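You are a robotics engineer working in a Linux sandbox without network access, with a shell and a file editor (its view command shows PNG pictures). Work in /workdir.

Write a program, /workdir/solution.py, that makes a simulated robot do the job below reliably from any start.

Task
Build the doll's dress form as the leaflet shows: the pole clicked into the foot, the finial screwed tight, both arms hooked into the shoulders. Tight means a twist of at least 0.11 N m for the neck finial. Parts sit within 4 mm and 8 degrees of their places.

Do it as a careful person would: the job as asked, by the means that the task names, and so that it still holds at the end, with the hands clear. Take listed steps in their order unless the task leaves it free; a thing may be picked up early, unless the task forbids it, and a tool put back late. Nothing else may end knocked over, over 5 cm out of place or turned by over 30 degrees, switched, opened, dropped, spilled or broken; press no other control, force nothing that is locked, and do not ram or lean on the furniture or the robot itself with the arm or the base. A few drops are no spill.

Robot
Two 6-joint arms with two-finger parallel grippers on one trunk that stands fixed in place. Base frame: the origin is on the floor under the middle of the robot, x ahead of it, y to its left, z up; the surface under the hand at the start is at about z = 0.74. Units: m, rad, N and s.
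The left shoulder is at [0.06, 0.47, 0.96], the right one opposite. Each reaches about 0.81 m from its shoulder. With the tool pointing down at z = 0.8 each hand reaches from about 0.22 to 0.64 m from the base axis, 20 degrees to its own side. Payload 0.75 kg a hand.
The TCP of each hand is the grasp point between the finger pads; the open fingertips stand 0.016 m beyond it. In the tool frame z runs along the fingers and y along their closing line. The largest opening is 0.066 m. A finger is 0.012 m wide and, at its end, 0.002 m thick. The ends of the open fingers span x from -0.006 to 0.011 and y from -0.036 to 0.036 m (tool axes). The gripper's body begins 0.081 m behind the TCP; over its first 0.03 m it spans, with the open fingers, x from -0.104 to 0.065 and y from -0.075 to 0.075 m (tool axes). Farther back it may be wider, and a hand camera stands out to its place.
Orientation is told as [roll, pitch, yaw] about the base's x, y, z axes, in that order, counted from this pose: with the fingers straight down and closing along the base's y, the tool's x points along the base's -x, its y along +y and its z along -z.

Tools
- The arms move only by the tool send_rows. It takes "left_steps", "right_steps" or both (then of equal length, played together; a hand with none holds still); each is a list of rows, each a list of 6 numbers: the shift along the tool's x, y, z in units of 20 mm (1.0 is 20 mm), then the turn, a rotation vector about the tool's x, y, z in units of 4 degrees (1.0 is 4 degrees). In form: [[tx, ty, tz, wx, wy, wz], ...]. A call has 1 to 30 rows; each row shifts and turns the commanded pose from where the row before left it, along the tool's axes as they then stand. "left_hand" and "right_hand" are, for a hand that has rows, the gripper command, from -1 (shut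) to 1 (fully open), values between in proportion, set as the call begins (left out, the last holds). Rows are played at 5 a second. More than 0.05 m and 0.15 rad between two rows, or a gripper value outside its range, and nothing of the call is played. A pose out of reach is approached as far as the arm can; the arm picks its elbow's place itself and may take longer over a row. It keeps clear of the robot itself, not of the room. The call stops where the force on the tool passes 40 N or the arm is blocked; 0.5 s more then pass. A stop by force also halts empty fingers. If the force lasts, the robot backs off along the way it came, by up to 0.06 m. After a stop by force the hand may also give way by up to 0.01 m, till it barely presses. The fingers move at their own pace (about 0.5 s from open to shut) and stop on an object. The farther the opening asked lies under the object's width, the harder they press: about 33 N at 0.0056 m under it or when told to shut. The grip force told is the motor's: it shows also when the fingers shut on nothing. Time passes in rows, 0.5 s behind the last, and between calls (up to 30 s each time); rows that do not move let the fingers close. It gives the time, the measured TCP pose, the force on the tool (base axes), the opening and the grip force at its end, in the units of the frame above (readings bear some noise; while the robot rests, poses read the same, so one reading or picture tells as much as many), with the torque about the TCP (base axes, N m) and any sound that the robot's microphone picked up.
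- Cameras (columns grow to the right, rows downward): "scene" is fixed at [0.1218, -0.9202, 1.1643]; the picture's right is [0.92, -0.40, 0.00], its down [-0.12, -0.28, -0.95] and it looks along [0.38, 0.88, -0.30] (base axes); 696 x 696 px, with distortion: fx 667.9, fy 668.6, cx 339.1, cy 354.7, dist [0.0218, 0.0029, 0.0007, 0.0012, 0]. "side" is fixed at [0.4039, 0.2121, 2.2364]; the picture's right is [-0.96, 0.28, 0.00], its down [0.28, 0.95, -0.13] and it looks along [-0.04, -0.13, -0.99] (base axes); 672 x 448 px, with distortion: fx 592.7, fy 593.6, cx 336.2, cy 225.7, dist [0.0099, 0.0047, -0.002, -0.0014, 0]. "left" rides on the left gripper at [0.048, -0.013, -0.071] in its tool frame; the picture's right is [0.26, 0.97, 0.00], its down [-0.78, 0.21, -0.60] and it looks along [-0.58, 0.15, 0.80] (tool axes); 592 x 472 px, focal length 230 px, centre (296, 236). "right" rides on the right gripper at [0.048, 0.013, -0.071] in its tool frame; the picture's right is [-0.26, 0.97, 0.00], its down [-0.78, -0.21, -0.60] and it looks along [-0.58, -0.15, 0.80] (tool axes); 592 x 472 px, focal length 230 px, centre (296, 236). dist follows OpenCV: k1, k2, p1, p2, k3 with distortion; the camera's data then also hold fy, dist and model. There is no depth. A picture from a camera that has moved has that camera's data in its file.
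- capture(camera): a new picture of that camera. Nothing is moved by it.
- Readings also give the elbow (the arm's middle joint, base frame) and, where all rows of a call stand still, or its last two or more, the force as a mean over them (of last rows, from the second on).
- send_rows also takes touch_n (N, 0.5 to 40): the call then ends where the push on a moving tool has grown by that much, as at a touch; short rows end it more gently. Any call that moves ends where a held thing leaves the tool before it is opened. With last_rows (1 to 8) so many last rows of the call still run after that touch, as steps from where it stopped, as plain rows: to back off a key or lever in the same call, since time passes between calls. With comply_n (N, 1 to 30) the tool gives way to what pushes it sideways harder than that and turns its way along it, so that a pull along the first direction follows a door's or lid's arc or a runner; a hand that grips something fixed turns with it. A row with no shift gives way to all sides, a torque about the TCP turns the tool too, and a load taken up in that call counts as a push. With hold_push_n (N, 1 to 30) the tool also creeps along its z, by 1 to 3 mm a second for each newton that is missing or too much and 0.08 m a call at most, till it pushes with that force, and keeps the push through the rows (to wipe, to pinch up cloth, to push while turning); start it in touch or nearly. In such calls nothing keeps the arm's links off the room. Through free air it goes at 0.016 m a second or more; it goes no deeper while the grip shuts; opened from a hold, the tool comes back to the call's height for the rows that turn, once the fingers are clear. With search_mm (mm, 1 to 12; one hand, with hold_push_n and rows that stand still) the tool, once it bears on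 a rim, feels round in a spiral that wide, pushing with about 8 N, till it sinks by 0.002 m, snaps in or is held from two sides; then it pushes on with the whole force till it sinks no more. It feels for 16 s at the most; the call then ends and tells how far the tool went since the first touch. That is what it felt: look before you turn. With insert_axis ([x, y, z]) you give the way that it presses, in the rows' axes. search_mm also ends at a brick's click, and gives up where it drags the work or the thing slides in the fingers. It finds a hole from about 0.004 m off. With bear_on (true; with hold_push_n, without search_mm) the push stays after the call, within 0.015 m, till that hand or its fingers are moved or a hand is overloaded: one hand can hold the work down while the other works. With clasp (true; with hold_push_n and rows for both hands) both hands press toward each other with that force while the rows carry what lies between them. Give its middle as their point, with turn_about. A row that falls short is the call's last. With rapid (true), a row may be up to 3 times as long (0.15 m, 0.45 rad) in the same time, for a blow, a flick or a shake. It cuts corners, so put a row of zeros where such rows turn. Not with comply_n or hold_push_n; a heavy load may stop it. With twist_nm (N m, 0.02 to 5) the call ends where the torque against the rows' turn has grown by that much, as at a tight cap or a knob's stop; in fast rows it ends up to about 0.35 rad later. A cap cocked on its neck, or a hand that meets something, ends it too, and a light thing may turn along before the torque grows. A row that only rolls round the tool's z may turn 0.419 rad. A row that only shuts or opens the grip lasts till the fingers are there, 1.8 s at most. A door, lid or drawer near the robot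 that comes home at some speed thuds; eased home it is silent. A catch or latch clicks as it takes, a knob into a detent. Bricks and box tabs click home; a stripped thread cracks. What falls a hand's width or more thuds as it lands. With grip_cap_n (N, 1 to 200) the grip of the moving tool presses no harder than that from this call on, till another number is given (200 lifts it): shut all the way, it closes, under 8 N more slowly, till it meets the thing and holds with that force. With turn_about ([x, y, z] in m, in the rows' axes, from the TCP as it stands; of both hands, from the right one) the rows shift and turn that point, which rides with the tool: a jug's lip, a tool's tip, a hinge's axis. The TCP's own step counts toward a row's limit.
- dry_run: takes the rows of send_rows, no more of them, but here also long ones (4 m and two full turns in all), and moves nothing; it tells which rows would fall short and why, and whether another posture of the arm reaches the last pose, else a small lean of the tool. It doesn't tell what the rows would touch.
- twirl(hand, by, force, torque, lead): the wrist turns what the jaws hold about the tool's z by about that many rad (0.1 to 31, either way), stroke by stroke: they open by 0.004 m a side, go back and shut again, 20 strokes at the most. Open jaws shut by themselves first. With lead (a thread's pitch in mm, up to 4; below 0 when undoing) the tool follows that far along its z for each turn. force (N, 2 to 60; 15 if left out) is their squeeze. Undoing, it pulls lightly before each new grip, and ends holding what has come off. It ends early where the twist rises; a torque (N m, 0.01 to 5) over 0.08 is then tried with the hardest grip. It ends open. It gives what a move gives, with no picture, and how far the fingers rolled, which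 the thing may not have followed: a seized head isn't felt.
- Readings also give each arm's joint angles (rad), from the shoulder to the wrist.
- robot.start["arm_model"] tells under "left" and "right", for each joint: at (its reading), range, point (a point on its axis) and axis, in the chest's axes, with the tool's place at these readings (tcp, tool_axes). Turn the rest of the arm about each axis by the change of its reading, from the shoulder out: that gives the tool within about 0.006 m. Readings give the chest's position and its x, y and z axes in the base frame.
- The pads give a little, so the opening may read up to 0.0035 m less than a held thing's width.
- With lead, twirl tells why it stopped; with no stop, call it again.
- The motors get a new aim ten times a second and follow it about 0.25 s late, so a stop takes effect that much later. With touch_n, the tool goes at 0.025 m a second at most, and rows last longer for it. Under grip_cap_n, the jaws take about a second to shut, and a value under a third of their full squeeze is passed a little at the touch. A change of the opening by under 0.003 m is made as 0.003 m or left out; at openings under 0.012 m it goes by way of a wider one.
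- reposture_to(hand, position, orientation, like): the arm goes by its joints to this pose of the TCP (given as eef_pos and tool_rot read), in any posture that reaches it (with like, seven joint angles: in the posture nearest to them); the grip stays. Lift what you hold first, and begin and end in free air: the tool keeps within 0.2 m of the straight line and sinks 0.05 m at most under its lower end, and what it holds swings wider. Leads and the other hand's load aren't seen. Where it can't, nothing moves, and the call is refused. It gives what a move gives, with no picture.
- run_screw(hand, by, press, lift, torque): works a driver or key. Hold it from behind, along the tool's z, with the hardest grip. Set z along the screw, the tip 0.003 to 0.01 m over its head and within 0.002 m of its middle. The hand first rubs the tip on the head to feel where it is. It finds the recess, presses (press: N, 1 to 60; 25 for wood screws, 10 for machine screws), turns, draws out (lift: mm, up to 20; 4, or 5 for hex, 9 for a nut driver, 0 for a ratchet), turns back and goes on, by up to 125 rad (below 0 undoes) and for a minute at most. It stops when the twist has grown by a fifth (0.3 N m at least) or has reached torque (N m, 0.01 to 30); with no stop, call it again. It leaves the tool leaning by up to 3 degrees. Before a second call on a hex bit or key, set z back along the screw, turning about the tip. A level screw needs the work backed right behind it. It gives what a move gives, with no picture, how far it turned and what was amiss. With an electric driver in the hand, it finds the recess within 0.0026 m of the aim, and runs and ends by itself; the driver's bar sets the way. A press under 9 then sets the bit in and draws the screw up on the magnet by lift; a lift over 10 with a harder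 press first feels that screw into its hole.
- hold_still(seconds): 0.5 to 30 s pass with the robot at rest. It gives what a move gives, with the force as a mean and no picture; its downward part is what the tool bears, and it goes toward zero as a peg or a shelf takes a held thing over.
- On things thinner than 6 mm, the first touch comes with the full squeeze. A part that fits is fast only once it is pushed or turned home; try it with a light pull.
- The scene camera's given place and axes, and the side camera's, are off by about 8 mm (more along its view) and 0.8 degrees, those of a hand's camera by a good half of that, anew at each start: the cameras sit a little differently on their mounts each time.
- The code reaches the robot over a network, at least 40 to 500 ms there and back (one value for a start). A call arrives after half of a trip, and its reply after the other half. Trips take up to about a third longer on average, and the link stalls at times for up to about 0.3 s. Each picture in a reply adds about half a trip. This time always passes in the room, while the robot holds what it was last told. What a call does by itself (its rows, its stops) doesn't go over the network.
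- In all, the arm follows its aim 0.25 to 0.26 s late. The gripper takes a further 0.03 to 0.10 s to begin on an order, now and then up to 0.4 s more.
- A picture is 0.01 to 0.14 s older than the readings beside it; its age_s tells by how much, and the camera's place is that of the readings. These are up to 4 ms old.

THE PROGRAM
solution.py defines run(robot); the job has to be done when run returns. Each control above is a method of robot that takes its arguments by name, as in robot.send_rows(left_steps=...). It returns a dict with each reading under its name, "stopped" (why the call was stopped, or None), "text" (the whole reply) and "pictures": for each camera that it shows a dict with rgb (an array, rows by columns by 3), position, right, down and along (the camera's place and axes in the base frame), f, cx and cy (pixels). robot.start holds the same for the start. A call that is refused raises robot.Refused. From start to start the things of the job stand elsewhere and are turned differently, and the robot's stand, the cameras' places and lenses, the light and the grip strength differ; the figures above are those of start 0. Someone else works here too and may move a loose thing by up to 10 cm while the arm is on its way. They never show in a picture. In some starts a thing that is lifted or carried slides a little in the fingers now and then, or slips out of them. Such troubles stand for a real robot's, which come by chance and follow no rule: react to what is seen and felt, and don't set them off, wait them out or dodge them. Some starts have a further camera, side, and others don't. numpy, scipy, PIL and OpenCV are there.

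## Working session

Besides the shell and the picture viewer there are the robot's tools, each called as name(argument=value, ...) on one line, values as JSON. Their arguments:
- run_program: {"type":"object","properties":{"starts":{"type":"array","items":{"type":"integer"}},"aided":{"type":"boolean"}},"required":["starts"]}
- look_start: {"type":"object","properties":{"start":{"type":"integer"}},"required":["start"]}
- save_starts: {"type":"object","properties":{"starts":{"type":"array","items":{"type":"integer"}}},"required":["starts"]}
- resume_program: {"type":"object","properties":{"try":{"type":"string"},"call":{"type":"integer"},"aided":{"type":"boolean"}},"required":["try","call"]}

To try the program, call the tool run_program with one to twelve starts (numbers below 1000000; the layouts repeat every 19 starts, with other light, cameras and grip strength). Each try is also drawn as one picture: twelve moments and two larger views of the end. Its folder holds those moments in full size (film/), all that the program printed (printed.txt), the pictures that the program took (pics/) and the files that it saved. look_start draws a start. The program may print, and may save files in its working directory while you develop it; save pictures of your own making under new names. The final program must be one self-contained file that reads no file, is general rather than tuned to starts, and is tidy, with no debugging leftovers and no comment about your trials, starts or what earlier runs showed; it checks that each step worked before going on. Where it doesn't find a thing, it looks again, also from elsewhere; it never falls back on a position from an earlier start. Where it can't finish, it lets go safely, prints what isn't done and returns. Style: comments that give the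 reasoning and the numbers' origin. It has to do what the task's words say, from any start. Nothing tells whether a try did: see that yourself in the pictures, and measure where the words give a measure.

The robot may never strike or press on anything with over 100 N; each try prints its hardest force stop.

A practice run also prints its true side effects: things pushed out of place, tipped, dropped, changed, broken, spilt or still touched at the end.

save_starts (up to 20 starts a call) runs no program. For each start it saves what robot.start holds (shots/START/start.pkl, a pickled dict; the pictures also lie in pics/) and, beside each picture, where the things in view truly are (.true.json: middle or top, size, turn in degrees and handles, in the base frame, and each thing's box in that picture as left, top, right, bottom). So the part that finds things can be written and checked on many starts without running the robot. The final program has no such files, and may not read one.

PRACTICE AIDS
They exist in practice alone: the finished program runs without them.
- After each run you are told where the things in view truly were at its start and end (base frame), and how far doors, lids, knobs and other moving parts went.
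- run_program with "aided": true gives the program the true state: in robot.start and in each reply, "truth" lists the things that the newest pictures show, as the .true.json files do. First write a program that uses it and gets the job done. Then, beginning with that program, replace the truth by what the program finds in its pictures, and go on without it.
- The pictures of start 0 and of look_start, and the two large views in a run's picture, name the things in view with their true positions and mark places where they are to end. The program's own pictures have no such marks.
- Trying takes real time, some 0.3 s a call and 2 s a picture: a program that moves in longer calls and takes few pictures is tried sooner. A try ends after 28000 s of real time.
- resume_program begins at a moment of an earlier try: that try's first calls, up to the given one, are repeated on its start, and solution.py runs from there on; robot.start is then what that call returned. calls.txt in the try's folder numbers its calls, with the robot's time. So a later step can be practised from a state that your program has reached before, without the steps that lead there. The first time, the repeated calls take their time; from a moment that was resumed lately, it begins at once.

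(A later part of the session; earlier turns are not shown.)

```bash
cd /workdir/dev && cat src/a_head.py src/b_arm.py src/c_grid.py
```

```text
"""Build the doll's dress form as the leaflet shows."""
import contextlib
import functools
import itertools

import cv2
import numpy as np

TABLE = 0.74              # height of the bench, from the task's text
MM = 1e-3
DEG = np.pi / 180
X, Y, Z = np.eye(3)


class Stuck(Exception):
    """A step could not be done."""


class Lost(Stuck):
    """A part is not where it was thought to be."""


# ---------------------------------------------------------------------------
# Poses are 4 x 4 matrices.

def unit(v):
    return v / np.maximum(np.linalg.norm(v, axis=-1, keepdims=True), 1e-12)


def norm(v):
    return float(np.linalg.norm(v))


def rot(vector):
    return cv2.Rodrigues(np.asarray(vector, float))[0]


def rotvec(R):
    return cv2.Rodrigues(np.ascontiguousarray(R[:3, :3]))[0].ravel()


def pose(p=(0, 0, 0), R=np.eye(3)):
    T = np.eye(4)
    T[:3, :3], T[:3, 3] = R, p
    return T


def inv(T):
    return pose(-T[:3, :3].T @ T[:3, 3], T[:3, :3].T)


def apply(T, points):
    return np.asarray(points) @ T[:3, :3].T + T[:3, 3]


def moved(T, shift=(0, 0, 0), turn=(0, 0, 0)):
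    """T shifted, and turned about its own origin, both in the outer frame's axes."""
    return pose(T[:3, 3] + shift, rot(turn) @ T[:3, :3])


def offset(T, goal):
    """The shift and the turn that `moved` needs to take T to the goal."""
    return np.r_[goal[:3, 3] - T[:3, 3], rotvec(goal[:3, :3] @ T[:3, :3].T)]


def apart(T, U):
    """The distance between two poses, with turns counted at 0.2 m, the length of a hand."""
    return norm(offset(T, U) * np.repeat([1, 0.2], 3))


def wrap(angle, period=2 * np.pi):
    return (angle + period / 2) % period - period / 2


def heading(v):
    return float(np.arctan2(v[1], v[0]))


def level(azimuth):
    return np.array([np.cos(azimuth), np.sin(azimuth), 0.0])


DOWN = np.diag([-1.0, 1.0, -1.0])      # the tool's axes at roll = pitch = yaw = 0


def hand_pose(p, azimuth, tilt):
    """Fingers down, then tipped by `tilt` toward `azimuth`; the closing line stays level."""
    return pose(p, rot(azimuth * Z) @ rot(-tilt * Y) @ DOWN)


# ---------------------------------------------------------------------------
# The arms

JOINTS = [0, 1, 3, 4, 5, 6]            # the third of the seven readings is always zero
LINK_TO_TOOL = np.array([[0, 0, 1.0], [0, 1, 0], [-1, 0, 0]])


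class Arm:
    """Kinematics of one arm, and what is known of its state.

    `bias` (added to the joint readings) and `mount` (the camera on the tool) are
    found from the pictures, see Calibration.
    """

    FRICTION = np.array([2.5, 19, 9, 3, 4, 3]) * 1e-3    # how far (rad) a joint comes to rest behind its command

    def __init__(self, name, start):
        self.name = name
        self.side = 1 if name == "right" else -1      # the left arm is the right one's mirror image
        model = start["arm_model"][name]
        points = np.array(model["point"]) + np.round(start["chest position"], 3)
        tcp = np.array(model["tcp"]) + np.round(start["chest position"], 3)
        self.shoulder = points[1]
        upper = points[3] - points[1]
        self.lengths = norm(upper), norm(points[5] - points[3]), norm(tcp - points[5])
        self.crank = np.arccos(upper[2] / norm(upper)) - model["at"][1]
        self.limits = np.array(model["range"])[JOINTS]
        self.q = np.array(model["at"])[JOINTS]
        self.command = self.fk(self.q)
        self.told_mount = inv(self.command) @ camera_pose(start["pictures"][name])
        self.mount = self.told_mount
        self.bias = np.zeros(6)
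        self.friction = self.FRICTION.copy()          # both are learnt from where moves end
        self.droop = np.array([0, -4, -4, 0, 0, 0]) * 1e-3
        self.held = None
        self.mat_colour = None
        self.read(start)

    def frames(self, q):
        """The tool's pose, and a point on each joint's axis with that axis."""
        upper, fore, tool = self.lengths
        base = rot(self.side * q[0] * Z)
        forearm = base @ rot((q[1] + q[2] - np.pi / 2) * Y)
        rolled = forearm @ rot(self.side * q[3] * X)
        hand = rolled @ rot(q[4] * Y) @ rot(self.side * q[5] * X)
        elbow = self.shoulder + upper * base @ [np.sin(q[1] + self.crank), 0, np.cos(q[1] + self.crank)]
        wrist = elbow + fore * forearm[:, 0]
        points = np.array([self.shoulder, self.shoulder, elbow, wrist, wrist, wrist])
        axes = np.array([self.side * Z, base[:, 1], base[:, 1], self.side * forearm[:, 0],
                         rolled[:, 1], self.side * hand[:, 0]])
        return pose(wrist + tool * hand[:, 0], hand @ LINK_TO_TOOL), points, axes

    def fk(self, q):
        return self.frames(q)[0]

    def jacobian(self, q, point=(0, 0, 0)):
        """How a point of the tool (tool axes) shifts, and the tool turns, with the joints."""
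        T, points, axes = self.frames(q)
        return np.r_[np.cross(axes, apply(T, point) - points).T, axes.T]

    def ik(self, T):
        """Joint angles with the elbow up and the wrist bent down, or None if out of reach."""
        upper, fore, tool = self.lengths
        v = T[:3, 3] - tool * T[:3, 2] - self.shoulder
        r = norm(v)
        if not 0.1 < r < upper + fore:
            return None
        lean = np.arccos(v[2] / r) - np.arccos((upper ** 2 + r ** 2 - fore ** 2) / (2 * upper * r))
        bend = np.arccos((r ** 2 - upper ** 2 - fore ** 2) / (2 * upper * fore))
        forearm = rot(heading(v) * Z) @ rot((lean + bend - np.pi / 2) * Y)
        W = forearm.T @ T[:3, :3] @ LINK_TO_TOOL.T
        return np.array([self.side * heading(v), lean - self.crank, bend + self.crank,
                         self.side * np.arctan2(W[1, 0], -W[2, 0]), np.arccos(np.clip(W[0, 0], -1, 1)),
                         self.side * np.arctan2(W[0, 1], W[0, 2])])

    def ease(self, T):
        """How far (rad) the posture for T is from a joint's end, a stretched elbow or a straight wrist."""
        q = self.ik(T)
        if q is None:
            return -1.0
        ends = np.minimum(q - self.bias - self.limits[:, 0], self.limits[:, 1] - q + self.bias)
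        return min(ends.min(), q[2] - self.crank - 0.2, q[4] - 0.15, 2.5 - abs(q[3]))

    def read(self, reply):
        """Take over a reply. The TCP's position is told finer than the joint angles, so it refines them."""
        q = np.array(reply[self.name + "_joint angles"])[JOINTS]
        J = self.jacobian(q)[:3]
        miss = np.array(reply[self.name + "_eef_pos"]) - self.fk(q)[:3, 3]
        self.q = q + J.T @ np.linalg.solve(J @ J.T + 0.01 * np.eye(3), miss)
        self.gap = reply[self.name + "_finger_gap"]
        self.force = np.array(reply[self.name + "_force"])

    @property
    def tool(self):
        """Where the tool truly is."""
        return self.fk(self.q + self.bias)

    def release(self):
        """Note that the held part is free now, where the hand has it."""
        part, self.held = self.held, None
        part.pose = self.tool @ part.pose
        return part

    def outward(self, point):
        return heading(point - self.shoulder)


def camera_pose(picture):
    U, _, V = np.linalg.svd(np.c_[picture["right"], picture["down"], picture["along"]])
    return pose(picture["position"], U @ V)


# ---------------------------------------------------------------------------
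# Self-calibration. The readings are off by millimetres and degrees, while the fits have
# 0.3 mm of play. The cutting mat's ruled squares give a hand camera's true pose.

SQUARE = 0.05             # the ruling's pitch, measured against the trays' known size


def mat_mask(rgb):
    r, g, b = cv2.GaussianBlur(rgb.astype(np.float32), (0, 0), 1.5).transpose(2, 0, 1)
    green = (g > 1.08 * r) & (g > 1.05 * b)
    if green.sum() < 500:
        return np.zeros(green.shape, np.uint8)
    green &= g > 0.42 * np.percentile(g[green], 75)      # the black fingers mirror the mat dimly
    return cv2.morphologyEx(green.astype(np.uint8), cv2.MORPH_CLOSE, np.ones((3, 3)))


def ruling_points(rgb):
    """Points on the crests of the mat's pale lines, and the lines' normals, in pixels."""
    mat = cv2.erode(mat_mask(rgb), np.ones((11, 11))) > 0
    if not mat.any():
        return np.zeros((0, 2)), np.zeros((0, 2))
    light = np.log(cv2.GaussianBlur(rgb.astype(np.float32) @ np.float32([.45, .4, .15]), (0, 0), 1.2) + 8)
    gx, gy, xx, yy, xy = (cv2.Sobel(light, -1, i, j) / (8 if i + j == 1 else 4)
                          for i, j in ((1, 0), (0, 1), (2, 0), (0, 2), (1, 1)))
    curve = np.maximum(np.hypot((xx - yy) / 2, xy) - (xx + yy) / 2, 1e-6)
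    angle = 0.5 * np.arctan2(-2 * xy, yy - xx)
    to_crest = (gx * np.cos(angle) + gy * np.sin(angle)) / curve
    grain = 1.48 * np.median(np.abs(xx[mat]))
    crest = mat & (np.abs(to_crest) < 0.6) & (curve > max(2.5 * grain, 0.003))
    crest[:3] = crest[-3:] = crest[:, :3] = crest[:, -3:] = False
    _, labels, stats, _ = cv2.connectedComponentsWithStats(crest.astype(np.uint8))
    crest &= stats[labels, cv2.CC_STAT_AREA] >= 8
    c, s, total = (cv2.GaussianBlur(crest * curve * w, (0, 0), 2.5)
                   for w in (np.cos(2 * angle), np.sin(2 * angle), 1))
    crest &= np.hypot(c, s) > 0.8 * total                # straight runs only, no crossings
    v, u = np.nonzero(crest)
    own, mean = angle[crest], 0.5 * np.arctan2(s, c)[crest]
    points = np.c_[u, v] + to_crest[crest][:, None] * np.c_[np.cos(own), np.sin(own)]
    return points, np.c_[np.cos(mean), np.sin(mean)]


def pose_over_mat(picture, guess, slack):
    """The camera's pose in the mat's frame (lines at whole squares, the mat at z = 0).

    Returns it with its information matrix, or None if too little ruling shows.
    `slack` is how far (rad) the guess's turn may be off.
    """
    uv, n = ruling_points(picture["rgb"])
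    p, R = guess[:3, 3], guess[:3, :3]
    rays = np.c_[(uv - (picture["cx"], picture["cy"])) / picture["f"], np.ones(len(uv))]
    steep = unit(rays) @ R[2] < -0.3
    rays, n = rays[steep], n[steep]
    if len(rays) < 150:
        return None
    # The turn: each bit of line spans a plane with the camera that must hold the x or the y axis.
    planes = unit(np.cross(rays, np.c_[-n[:, 1], n[:, 0], np.zeros(len(n))]))
    for scale in (0.12, 0.08, 0.05, 0.03, 0.03, 0.03):
        W = planes @ R.T
        k = (np.abs(W[:, 0]) < np.abs(W[:, 1])).astype(int)      # the coordinate that the line keeps
        along = np.eye(3)[1 - k]
        r, J = (W * along).sum(1), np.cross(W, along)
        w = 0.1 / (scale * (1 + (r / scale) ** 2)) ** 2
        R = rot(-np.linalg.solve((J.T * w) @ J + np.eye(3) / slack ** 2,
                                 (J.T * w) @ r + rotvec(R @ guess[:3, :3].T) / slack ** 2)) @ R
    rays, k = rays[np.abs(r) < 0.08], k[np.abs(r) < 0.08]
    if min(k.sum(), (1 - k).sum()) < 40:
        return None
    # The height at which the lines repeat with the right pitch; their phase gives x and y.
    i, D = np.arange(len(k)), rays @ R.T
    heights = p[2] + np.arange(-0.4, 0.4, 0.02) * slack
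    waves = unit(D)[:, 2] ** 2 * np.exp(-2j * np.pi * heights[:, None] * D[i, k] / D[:, 2] / SQUARE)
    waves = np.c_[waves[:, k == 0].sum(1), waves[:, k == 1].sum(1)]
    best = np.abs(waves).sum(1).argmax()
    xy = -np.angle(waves[best]) / (2 * np.pi) * SQUARE
    p = np.r_[p[:2] + wrap(xy - p[:2], SQUARE), heights[best]]
    # All six together, on the points' distance from their lines in pixels.
    for scale in (4, 3, 2, 1.5, 1, 0.7, 0.5, 0.5):
        D = rays @ R.T
        line = np.round((p[k] - p[2] * D[i, k] / D[:, 2]) / SQUARE) * SQUARE
        plane, by_shift = np.zeros((2, len(k), 3))
        plane[i, k], plane[:, 2] = -p[2], p[k] - line
        by_shift[i, k], by_shift[:, 2] = D[:, 2], -D[i, k]
        gain = picture["f"] / np.linalg.norm((plane @ R)[:, :2], axis=1)
        r, J = (plane * D).sum(1) * gain, np.c_[by_shift, np.cross(D, plane)] * gain[:, None]
        w = 1 / (1 + (r / scale) ** 2) ** 2
        info = (J.T * w) @ J + 10 * np.eye(6)
        step = -np.linalg.solve(info, (J.T * w) @ r)
        p, R = p + step[:3], rot(step[3:]) @ R
    # Neighbouring points err alike, so each counts as if good to 1 px though they scatter by 0.2.
    return (pose(p, R), info) if np.mean(np.abs(r) < 1) > 0.85 else None


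class Calibration:
    """Least squares for both arms' joint biases and camera mounts and for where the mat lies."""

    # Expected sizes: per arm six biases, the mount's shift and turn; then the mat's x, y and turn.
    SPREAD = np.r_[np.tile(np.r_[.008, .005, .005, .03, .02, .08, [.004] * 3, [.008] * 3], 2), 1, 1, .01]
    # What the model leaves unexplained in one picture.
    NOISE = np.diag(np.r_[[0.3 * MM] * 3, [1.2e-3] * 3] ** 2)

    def __init__(self, arms):
        self.arms = arms
        self.x = np.zeros(len(self.SPREAD))
        self.sights = []

    @property
    def mat(self):
        return pose((self.x[24], self.x[25], TABLE), rot(self.x[26] * Z))

    def count(self, arm):
        return sum(sight[0] is arm for sight in self.sights)

    def locate(self, arm, picture):
        """The true pose of the camera for a new picture, which also betters the calibration."""
        q = arm.ik(camera_pose(picture) @ inv(arm.told_mount))
        if q is not None and np.abs(q - arm.q).max() < 0.2:
            arm.q = q
        settled = self.count(arm) >= 5
        guess = arm.tool @ arm.mount
        tries = (pose_over_mat(picture, inv(self.mat) @ guess, slack) for slack in (0.07, 0.03, 0.01)[2 * settled:])
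        found = next(filter(None, tries), None)
        if found is None:
            return guess
        seen, cov = found[0], np.linalg.inv(found[1])
        miss = offset(guess, self.mat @ seen)
        if settled and (norm(miss[:3]) > 8 * MM or norm(miss[3:]) > 2 * DEG):
            return guess
        if not settled:
            # All squares look alike. The camera's turn and height, which don't hang on that,
            # first take out most of the arm's error; then the nearest square is the right one.
            self.solve(self.sights + [(arm, arm.q, seen, cov + np.diag([1, 1, 0, 0, 0, 0]))])
            place = (inv(self.mat) @ arm.tool @ arm.mount)[:2, 3]
            seen[:2, 3] = place + wrap(seen[:2, 3] - place, SQUARE)
        self.sights.append((arm, arm.q, seen, cov))
        self.solve(self.sights)
        guess = arm.tool @ arm.mount
        step = self.NOISE @ np.linalg.solve(self.NOISE + cov, offset(guess, self.mat @ seen))
        return moved(guess, step[:3], step[3:])

    def solve(self, sights):
        for _ in range(3 if len(sights) < 16 else 1):
            H, g = np.diag(self.SPREAD ** -2), -self.x / self.SPREAD ** 2
            for arm, q, seen, cov in sights:
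                T, at = arm.fk(q + arm.bias), 12 * self.arms.index(arm)
                camera = self.mat @ seen
                J = np.zeros((6, len(self.x)))
                J[:, at:at + 6] = arm.jacobian(q + arm.bias, arm.mount[:3, 3])
                J[:3, at + 6:at + 9] = J[3:, at + 9:at + 12] = T[:3, :3]
                J[0, 24] = J[1, 25] = J[5, 26] = -1
                J[:3, 26] = -np.cross(Z, camera[:3, 3] - self.mat[:3, 3])
                miss, W = offset(T @ arm.mount, camera), np.linalg.inv(self.NOISE + cov)
                if self.count(arm) > 6:                  # a picture taken under load counts less
                    W /= max(1, miss @ W @ miss / 12)
                H += J.T @ W @ J
                g += J.T @ W @ miss
            self.x += np.linalg.solve(H, g)
            for arm, x in zip(self.arms, self.x[:24].reshape(2, 12)):
                arm.bias, arm.mount = x[:6].copy(), moved(arm.told_mount, x[6:9], x[9:])
```

```bash
cd /workdir/dev && cat src/d_shape.py src/e_parts.py src/f_vision.py
```

```text
# ---------------------------------------------------------------------------
# Shapes. A solid is a convex body: 18 rows (nx, ny, nz, d) with n . p <= d inside.

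def rings(*profile, sides=48, at=(0, 0, 0)):
    """Vertices [ring, corner] of a round or oval body from (z, radius) or (z, half x, half y), in mm."""
    z, a, b = np.array([(ring[0], ring[1], ring[-1]) for ring in profile], float).T[..., None]
    angle = 2 * np.pi * (np.arange(sides) + 0.5) / sides
    grow = np.sqrt(2) if sides == 4 else 1
    return (np.stack([grow * a * np.cos(angle), grow * b * np.sin(angle), z + 0 * angle], -1) + at) * MM


def boxes(*profile):
    """Vertices of a square-cornered body from (z, x from, x to, y from, y to), in mm."""
    return np.array([[(x1, y1, z), (x0, y1, z), (x0, y0, z), (x1, y0, z)] for z, x0, x1, y0, y1 in profile]) * MM


def side_normals(V):
    W = np.roll(V, -1, 1)
    return unit(np.cross(W[1:] - V[:-1], V[1:] - W[:-1]))


def solids_of(V):
    V = V[:, ::max(1, V.shape[1] // 16)]
    N = side_normals(V)
    return np.array([np.r_[np.resize(np.c_[n, (n * low).sum(1)], (16, 4)), [[0, 0, -1, -low[0, 2]], [0, 0, 1, high[0, 2]]]]
                     for n, low, high in zip(N, V[:-1], V[1:])])


def carried(T, solids):
    n = solids[..., :3] @ T[:3, :3].T
    return np.concatenate([n, solids[..., 3:] + n @ T[:3, 3:]], -1)


def distance(solids, points):
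    """A lower bound on each point's distance from the nearest solid; negative inside."""
    return (solids[..., :3] @ points.T - solids[..., 3:]).max(1).min(0)


def hidden(solids, eye, points):
    """Which points the solids hide from the eye. They are shrunk a little, so none hides its own outline."""
    start = solids[..., :3] @ points.T - solids[..., 3:] + 0.3 * MM
    change = solids[..., :3] @ eye[:, None] - solids[..., 3:] + 0.3 * MM - start
    crossing = -start / np.where(np.abs(change) < 1e-12, 1e-12, change)
    enter, leave = np.where(change < 0, crossing, 0).max(1), np.where(change >= 0, crossing, 1).min(1)
    return (np.minimum(leave, 1) > np.maximum(enter, 0)).any(0)


class Shape:
    """Edges (two ends, two face normals), solids and surface points of a rigid thing."""

    def __init__(self, bodies=(), holes=(), parts=()):
        edges, solids, points = [], [], []
        for V in bodies:
            W, N = np.roll(V, -1, 1), side_normals(V)
            cap = np.tile(Z, (1, V.shape[1], 1))
            faces = np.concatenate([-cap, N, cap])
            edges += [np.stack([V, W, faces[:-1], faces[1:]], 2), np.stack([V[:-1], V[1:], np.roll(N, 1, 1), N], 2)]
            solids.append(solids_of(V))
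            for low, high in zip(V[:-1], V[1:]):
                points += list(np.linspace(low, high, 2 + int(abs(high - low)[0, 2] / (12 * MM)))[:, ::max(1, len(low) // 16)])
        for V in holes:                                  # outlines on a top face; the normals make them sharp
            edges.append(np.stack([V, np.roll(V, -1, 1), Z + 0 * V, 0.5 * Z + 0 * V], 2))
        for shape, T in parts:
            edges.append(np.concatenate([apply(T, shape.edges[:, :2]), shape.edges[:, 2:] @ T[:3, :3].T], 1))
            solids.append(carried(T, shape.solids))
            points.append(apply(T, shape.points))
        self.edges = np.concatenate([e.reshape(-1, 4, 3) for e in edges])
        self.solids, self.points = np.concatenate(solids), np.concatenate(points)
        self.sharp = (self.edges[:, 2] * self.edges[:, 3]).sum(1) < 0.85

    def outline(self, eye, step, limit=300):
        """Points that show as edges from the eye, about `step` rad apart, and the edges' directions."""
        A, B, one, two = self.edges.transpose(1, 0, 2)
        sight = eye - (A + B) / 2
        one, two = (one * unit(sight)).sum(1), (two * unit(sight)).sum(1)
        shown = ((one > 0) != (two > 0)) | (self.sharp & (np.minimum(one, two) > 0.08))
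        A, along, sight = A[shown], (B - A)[shown], sight[shown]
        span = np.linalg.norm(np.cross(along, sight), axis=1) / (sight ** 2).sum(1)
        span /= np.maximum(1, np.linalg.norm(along, axis=1) / 0.035)      # long edges tell no more than short ones
        ends = np.r_[0, np.cumsum(span)]
        step = max(step, ends[-1] / limit)
        at = np.arange(step / 2, ends[-1], step)
        k = np.searchsorted(ends, at) - 1
        points = A[k] + along[k] * ((at - ends[k]) / span[k])[:, None]
        seen = ~hidden(self.solids, eye, points)
        return points[seen], unit(along[k][seen])


# The gripper in the tool frame: the task's figures, filled in from pictures of one hand taken by the other.
FINGER = boxes((-81, -17, 19, 7, 28), (-46, -23, 26.5, 4, 29), (-40, -19, 23, 3, 24), (16.5, -4, 5.5, 0, 2.5))
HAND = [boxes((-112, -23, 25, -75, 75), (-81, -23, 25, -75, 75)),            # the fingers' rail
        boxes((-230, -28, 28, -32, 32), (-112, -28, 28, -32, 32)),           # the wrist
        boxes((-140, -112, -23, -34, 34), (-108, -118, -23, -34, 34), (-81, -104, -23, -34, 34)),   # a bracket
        boxes((-100, 25, 65, -28, 28), (-66, 38, 62, -28, 28))]              # the camera
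MIRROR = np.diag([1.0, -1, 1, 1])


def finger_poses(gap):
    return pose(gap / 2 * Y), MIRROR @ pose(gap / 2 * Y)


@functools.lru_cache(256)
def hand_shape(gap_mm, tips=True):
    """Its first six solids are the fingers. Without `tips` they lack the 25 mm that must come close to things."""
    finger = Shape([FINGER if tips else np.r_[FINGER[:-1], [FINGER[-1] + 0.45 * (FINGER[-2] - FINGER[-1])]]])
    return Shape(parts=[(finger, T) for T in finger_poses(gap_mm * MM)] + [(Shape(HAND), np.eye(4))])


# ---------------------------------------------------------------------------
# The kit. Sizes (mm) were measured in close pictures. Each part's z runs up the finished
# form from the middle of its underside, and its x along its longer width.

def square(z, x=0, half=(5.2, 5.2)):
    return rings((z, *half), sides=4, at=(x, 0, 0))


class Part:
    def __init__(self, name, colour, shape, period, grip_height, width, sides, ups=(Z,), flip=0, end=(0, 0, 0)):
        self.name, self.colour, self.shape = name, colour, shape
        self.turns = [pose(R=rot(a * DEG * Z)) for a in range(0, 360, period)]      # which leave it the same
        self.grip_point, self.width = grip_height * MM * Z, width * MM
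        self.sides = sides                               # the azimuths (degrees) from which a hand may take it
        self.ups = [unit(np.array(up, float)) for up in ups]      # which of its directions is up where it rests
        self.period, self.flip = period, flip            # flipped, the hand has its camera toward the part's top
        self.middle = (shape.points.min(0) + shape.points.max(0)) / 2 * Z
        self.height = shape.points[:, 2].max()
        self.end = np.array(end) * MM                    # its point that goes in first
        self.seat = None                                 # where it is to go, in the foot's frame
        self.rest = None                                 # where it was last picked up
        self.pose = None                                 # where it lies, or its pose in the hand that holds it


def kit():
    def block(name, colour, period, grip_height, *profile, slots=()):
        top = profile[-1][0]
        holes = [square(top)] + [square(top, x, (2.8, 5.85)) for x in slots]
        width = 2 * np.interp(grip_height, [ring[0] for ring in profile], [ring[-1] for ring in profile])
        sides = range(0, 360, 180 if period == 180 else 15)      # ovals fit the jaws only crosswise
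        return Part(name, colour, Shape([rings(*profile)], holes), period, grip_height, width, sides)

    ball = [(22.3 - 10.7 * np.cos(a), 10.7 * np.sin(a)) for a in np.linspace(0.5, 3.05, 9)]
    finial = Shape([rings((0, 16), (8.6, 16), (13.7, 6)), rings(*ball, sides=16)])
    pole = Shape([rings((0, 3.6), (3.5, 5), (240, 5), (244, 3.2), sides=4), rings((19, 11.8), (23, 11.8)),
                  rings((244, 2.8), (257.5, 2.8), sides=16)])
    arm = Shape([rings((0, 3), (1.5, 5.6), (4, 7.6), (8, 8.5), (53, 11.2), (96, 12), (108, 9.2), (110, 7.7), (112, 4.9),
                       sides=32),
                 boxes((112, -4, 38, -5, 5), (115, -4, 38, -5, 5)), boxes((96, 34, 38, -5, 5), (112, 34, 38, -5, 5))])
    lying = [(-0.12, 1, 0.03), (-0.12, -1, 0.03)]        # on its taper, with the hook's tip drooping
    return [block("foot", "iron", 90, 22, (0, 61.8), (6.9, 61.8), (10.6, 50), (20, 21.9), (27.8, 17.1)),
            Part("pole", "white", pole, 90, 120, 10, (0, 90, 180, 270), [X]),
            block("sleeve", "brown", 90, 36, (0, 11.9), (3.8, 14.2), (46.2, 14.2), (50, 11.9)),
            block("hip", "pink", 180, 25, (0, 40.3, 25.5), (4.3, 44.2, 27.9), (14.1, 46, 29), (30, 43.6, 27.4),
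                  (46, 36.9, 23.2)),
            block("lower disc", "brown", 180, 4, (0, 36.4, 22.9), (8.9, 36.4, 22.9)),
            block("waist", "pink", 180, 18, (0, 36, 22.7), (28, 36, 22.7)),
            block("upper disc", "brown", 180, 4, (0, 36.4, 22.9), (8.9, 36.4, 22.9)),
            block("chest", "pink", 180, 27, (0, 37.2, 23.3), (31, 46.3, 29.3), (36, 46, 29.1)),
            block("shoulder", "pink", 180, 10, (0, 46.3, 29.1), (8.1, 46.8, 29.4), (16.3, 43.3, 27.2),
                  (20.2, 33.6, 20.9), slots=(-26.1, 26.1)),
            block("neck", "pink", 90, 12, (0, 19), (24, 16)),
            Part("finial", "brown", finial, 15, 4, 32, range(0, 360, 15)),
            Part("first arm", "pink", arm, 360, 52, 22, (90, 270), lying, np.pi, (36, 0, 96)),
            Part("second arm", "pink", arm, 360, 52, 22, (90, 270), lying, np.pi, (36, 0, 96))]


# ---------------------------------------------------------------------------
# Seeing things

# Each material's shades as log(R/G), log(G/B) and log(G), less the mat's, which takes out the light and
# the camera's cast. They are cluster means of measured pixels, from shadow to sheen.
COLOURS = {"mat": [(0, 0, 0)],
           "tray": [(.6, .32, -.3), (.56, .21, .04), (.52, .15, .26), (.45, .11, .4), (.28, .1, .3)],
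           "pink": [(.92, .07, -.87), (.79, -.09, -.29), (.72, -.12, 0), (.58, -.14, .2)],
           "brown": [(.82, .44, -.95), (.76, .29, -.68), (.69, .12, -.43), (.58, -.02, -.2)],
           "iron": [(.36, -.17, -.55)],
           "white": [(.38, -.13, .3), (.28, -.21, .6)],
           "other": [(.6, .9, 0), (.35, -.05, -1.6)]}
SHADES = np.concatenate(list(COLOURS.values())).astype(np.float32)
COLOUR_OF_SHADE = np.repeat(np.eye(len(COLOURS), dtype=np.float32), [len(c) for c in COLOURS.values()], 0)


def log_colour(rgb):
    r, g, b = np.moveaxis(np.log(rgb + 4), -1, 0)
    return np.stack([r - g, g - b, g], -1)


def sample(image, uv):
    """The image at these pixel positions. OpenCV wants them as a table with rows of limited length."""
    count = uv[..., 0].size
    table = np.resize(uv.astype(np.float32), (count // 512 + 1, 512, 2))
    values = cv2.remap(image, table, None, cv2.INTER_LINEAR, borderMode=cv2.BORDER_REPLICATE)
    return values.reshape(-1, *image.shape[2:])[:count].reshape(uv.shape[:-1] + image.shape[2:])


class View:
    """A hand camera's picture with its true pose, and where both hands were."""

    def __init__(self, picture, camera, owner, arms):
        self.camera, self.f, self.centre = camera, picture["f"], np.array([picture["cx"], picture["cy"]])
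        self.rgb = cv2.GaussianBlur(picture["rgb"].astype(np.float32), (0, 0), 0.7)
        mat = mat_mask(picture["rgb"]) > 0
        if mat.mean() > 0.1 or owner.mat_colour is None:
            owner.mat_colour = np.median(log_colour(self.rgb[mat][::20]), 0) if mat.any() else np.zeros(3)
        self.mat_colour = owner.mat_colour
        self.tools = {arm: arm.tool for arm in arms}
        self.tools[owner] = camera @ inv(owner.mount)
        self.solids = np.concatenate([carried(self.tools[arm], hand_shape(round(arm.gap / MM)).solids[
            :6 if arm is owner else None]) for arm in arms])
        fingers = np.zeros(mat.shape, np.uint8)
        for T in finger_poses(owner.gap):
            uv = self.project(apply(self.tools[owner] @ T, FINGER))
            for i in range(len(uv) - 1):
                cv2.fillConvexPoly(fingers, cv2.convexHull(uv[i:i + 2].reshape(-1, 2).astype(np.int32)), 1)
        fingers[[0, -1]] = fingers[:, [0, -1]] = 1
        self.margin = cv2.distanceTransform(1 - fingers, cv2.DIST_L2, 3)     # pixels to a finger or the border

    def project(self, points):
        c = apply(inv(self.camera), points)
        return self.centre + self.f * c[..., :2] / np.maximum(c[..., 2:], 2 * MM)

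    def votes(self, points):
        """For each point, how likely (0 to 1) its pixel is of each of the COLOURS; all 0 where it doesn't show."""
        away = (log_colour(self.rgb[::2, ::2]) - self.mat_colour)[:, :, None] - SHADES
        odds = (1 + ((away / (0.045, 0.065, 0.35)) ** 2).sum(-1) / 4) ** -3 @ COLOUR_OF_SHADE
        odds *= (self.margin[::2, ::2, None] > 3) / (odds.sum(-1, keepdims=True) + 2e-3)
        u, v = np.clip(np.rint(self.project(points) / 2), 0, np.array(odds.shape[1::-1]) - 1).astype(int).T
        return odds.astype(np.float32)[v, u]

    def contrast(self, uv, normal, reach):
        """Edge strength across each point's edge, at half-pixel steps from -reach to reach."""
        across = np.arange(-reach - 0.5, reach + 0.6, 0.5)[:, None] * normal[:, None]
        strips = [sample(self.rgb, (uv + k * normal @ [[0, 1], [-1, 0]])[:, None] + across) for k in (-1.5, 0, 1.5)]
        mean = sum(strips) / 3
        step = np.linalg.norm(mean[:, 2:] - mean[:, :-2], axis=-1)
        slant = np.linalg.norm(strips[2] - strips[0], axis=-1)[:, 1:-1] / 3
        return step, np.maximum(step - slant, 0) / (0.02 * mean[:, 1:-1].mean(-1) + 2)


def edge_points(shape, T, view, solids, pivot):
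    """The shape's visible edge points in a view, their normals, and how each moves along its normal with T."""
    eye = apply(inv(T), view.camera[:3, 3])
    points, along = shape.outline(eye, 3 / view.f)
    uv = view.project(apply(T, points))
    margin = sample(view.margin, uv)
    keep = (uv > 3).all(1) & (uv < np.array(view.rgb.shape[1::-1]) - 4).all(1) & ((margin > 3) | (margin == 0))
    keep[keep] = ~hidden(np.r_[view.solids, solids], view.camera[:3, 3], apply(T, points[keep]))
    points, along, uv = points[keep], along[keep], uv[keep]
    R = (inv(view.camera) @ T)[:3, :3]
    plane = np.cross(points - eye, along)                # through the eye and the edge
    plane /= np.linalg.norm((plane @ R.T)[:, :2], axis=1, keepdims=True) + 1e-12
    gain = view.f / ((points - eye) @ R[2])
    return uv, (plane @ R.T)[:, :2], np.c_[plane, np.cross(points - pivot, plane)] * gain[:, None]


def nudged(T, step, pivot):
    return T @ moved(pose(pivot), step[:3], step[3:]) @ pose(-pivot)


NO_SOLIDS = np.zeros((0, 18, 4))


def fit(shape, T, views, spread, pivot=np.zeros(3), held_by=None, solids=NO_SOLIDS):
    """The pose near T that lays the shape's edges on the pictures', and the share of them that is borne out.

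    `spread` is how far T may be off: shifts along and turns about the shape's own axes at `pivot`.
    With `held_by`, T is in that hand's tool frame. `solids` may stand in the way.
    """
    spread, start, total = np.array(spread, float), T, np.zeros(6)
    random = np.random.default_rng(0)
    for stage in ("wide", "wide", 2, 1.5, 1.5):
        found = [(view, *edge_points(shape, view.tools[held_by] @ T if held_by else T, view, solids, pivot))
                 for view in views]
        found = [f for f in found if len(f[1])]
        if sum(len(f[1]) for f in found) < 15:
            return start, 0.0
        J = np.concatenate([f[3] for f in found]) * spread           # pixels per standard deviation
        rows, z = np.arange(len(J)), total / spread
        width = 1 if T is start else 0.3
        reach = stage if stage != "wide" else int(np.clip(3 * width * np.linalg.norm(J, axis=1).mean(), 3, 40))
        step, strength = map(np.concatenate, zip(*(view.contrast(uv, n, reach) for view, uv, n, _ in found)))
        strength = (strength ** 2 / (strength ** 2 + 4)).astype(np.float32)
        if stage == "wide":
            # Try many poses at once and close in on the best, so that no single wrong edge can catch the fit.
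            crest = strength * (step >= cv2.dilate(step, np.ones((1, 5))))
            crest = cv2.distanceTransform((crest < 0.3).astype(np.uint8).reshape(1, -1), cv2.DIST_L1, 3).reshape(step.shape) / 2
            mean, cov = np.zeros(6), np.eye(6) * (1.3 * width) ** 2
            for soft in np.geomspace(max(reach / 8, 1), 0.8, 5):
                tries = mean + np.r_[np.zeros((1, 6)), random.standard_normal((500, 6))] @ np.linalg.cholesky(cov).T
                at = np.clip(np.rint(2 * (tries @ J.T + reach)), 0, 4 * reach).astype(int)
                score = (1 / (1 + (crest / soft) ** 2))[rows, at].mean(1) - 0.004 * ((z + tries) ** 2).sum(1)
                best = tries[np.argsort(-score)[:25]]
                mean, cov = (best[0] + best.mean(0)) / 2, 1.3 * np.cov(best.T) + 1e-6 * np.eye(6)
            change = best[0]
        else:
            at = np.arange(-reach, reach + 0.1, 0.5)
            peak = (step[:, 1:-1] >= step[:, 2:]) & (step[:, 1:-1] > step[:, :-2])
            k = (peak * step[:, 1:-1] * np.exp(-(at[1:-1] / reach) ** 2)).argmax(1) + 1
            a, b, c = step[rows, k - 1], step[rows, k], step[rows, k + 1]
            miss = at[k] + 0.25 * (a - c) / np.minimum(a - 2 * b + c, -1e-6) * peak[rows, k - 1]
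            sure, change = strength[rows, k] * peak[rows, k - 1], np.zeros(6)
            for _ in range(4):
                w = sure / (1 + ((miss - J @ change) / 0.7) ** 2)
                change = np.linalg.solve((J.T * w) @ J + 2 * np.eye(6), (J.T * w) @ miss - 2 * z)
        total += change * spread
        T = nudged(start, total, pivot)
    return T, float(np.mean((sure > 0.25) & (np.abs(miss - J @ change) < 1)))


def squared(part, T, views):
    """T turned about the part's axis till the square hole in its top lies as the pictures show it."""
    angle = np.arange(48) * np.pi / 24
    # A circle of 6.2 mm runs outside the hole's sides and inside its dark corners.
    ring = apply(T, np.c_[6.2 * MM * np.cos(angle), 6.2 * MM * np.sin(angle), 0 * angle + part.height])
    wave = 0
    for view in views:
        uv, sight = view.project(ring), view.camera[:3, 3] - ring[0]
        if sample(view.margin, uv).min() > 2:
            weight = max(0, sight @ T[:3, 2]) ** 2 / norm(sight) ** 4
            wave += weight * np.log(sample(view.rgb, uv).sum(1) + 12) @ np.exp(4j * angle)
    return T @ pose(R=rot(np.angle(wave) / 4 * Z))
```

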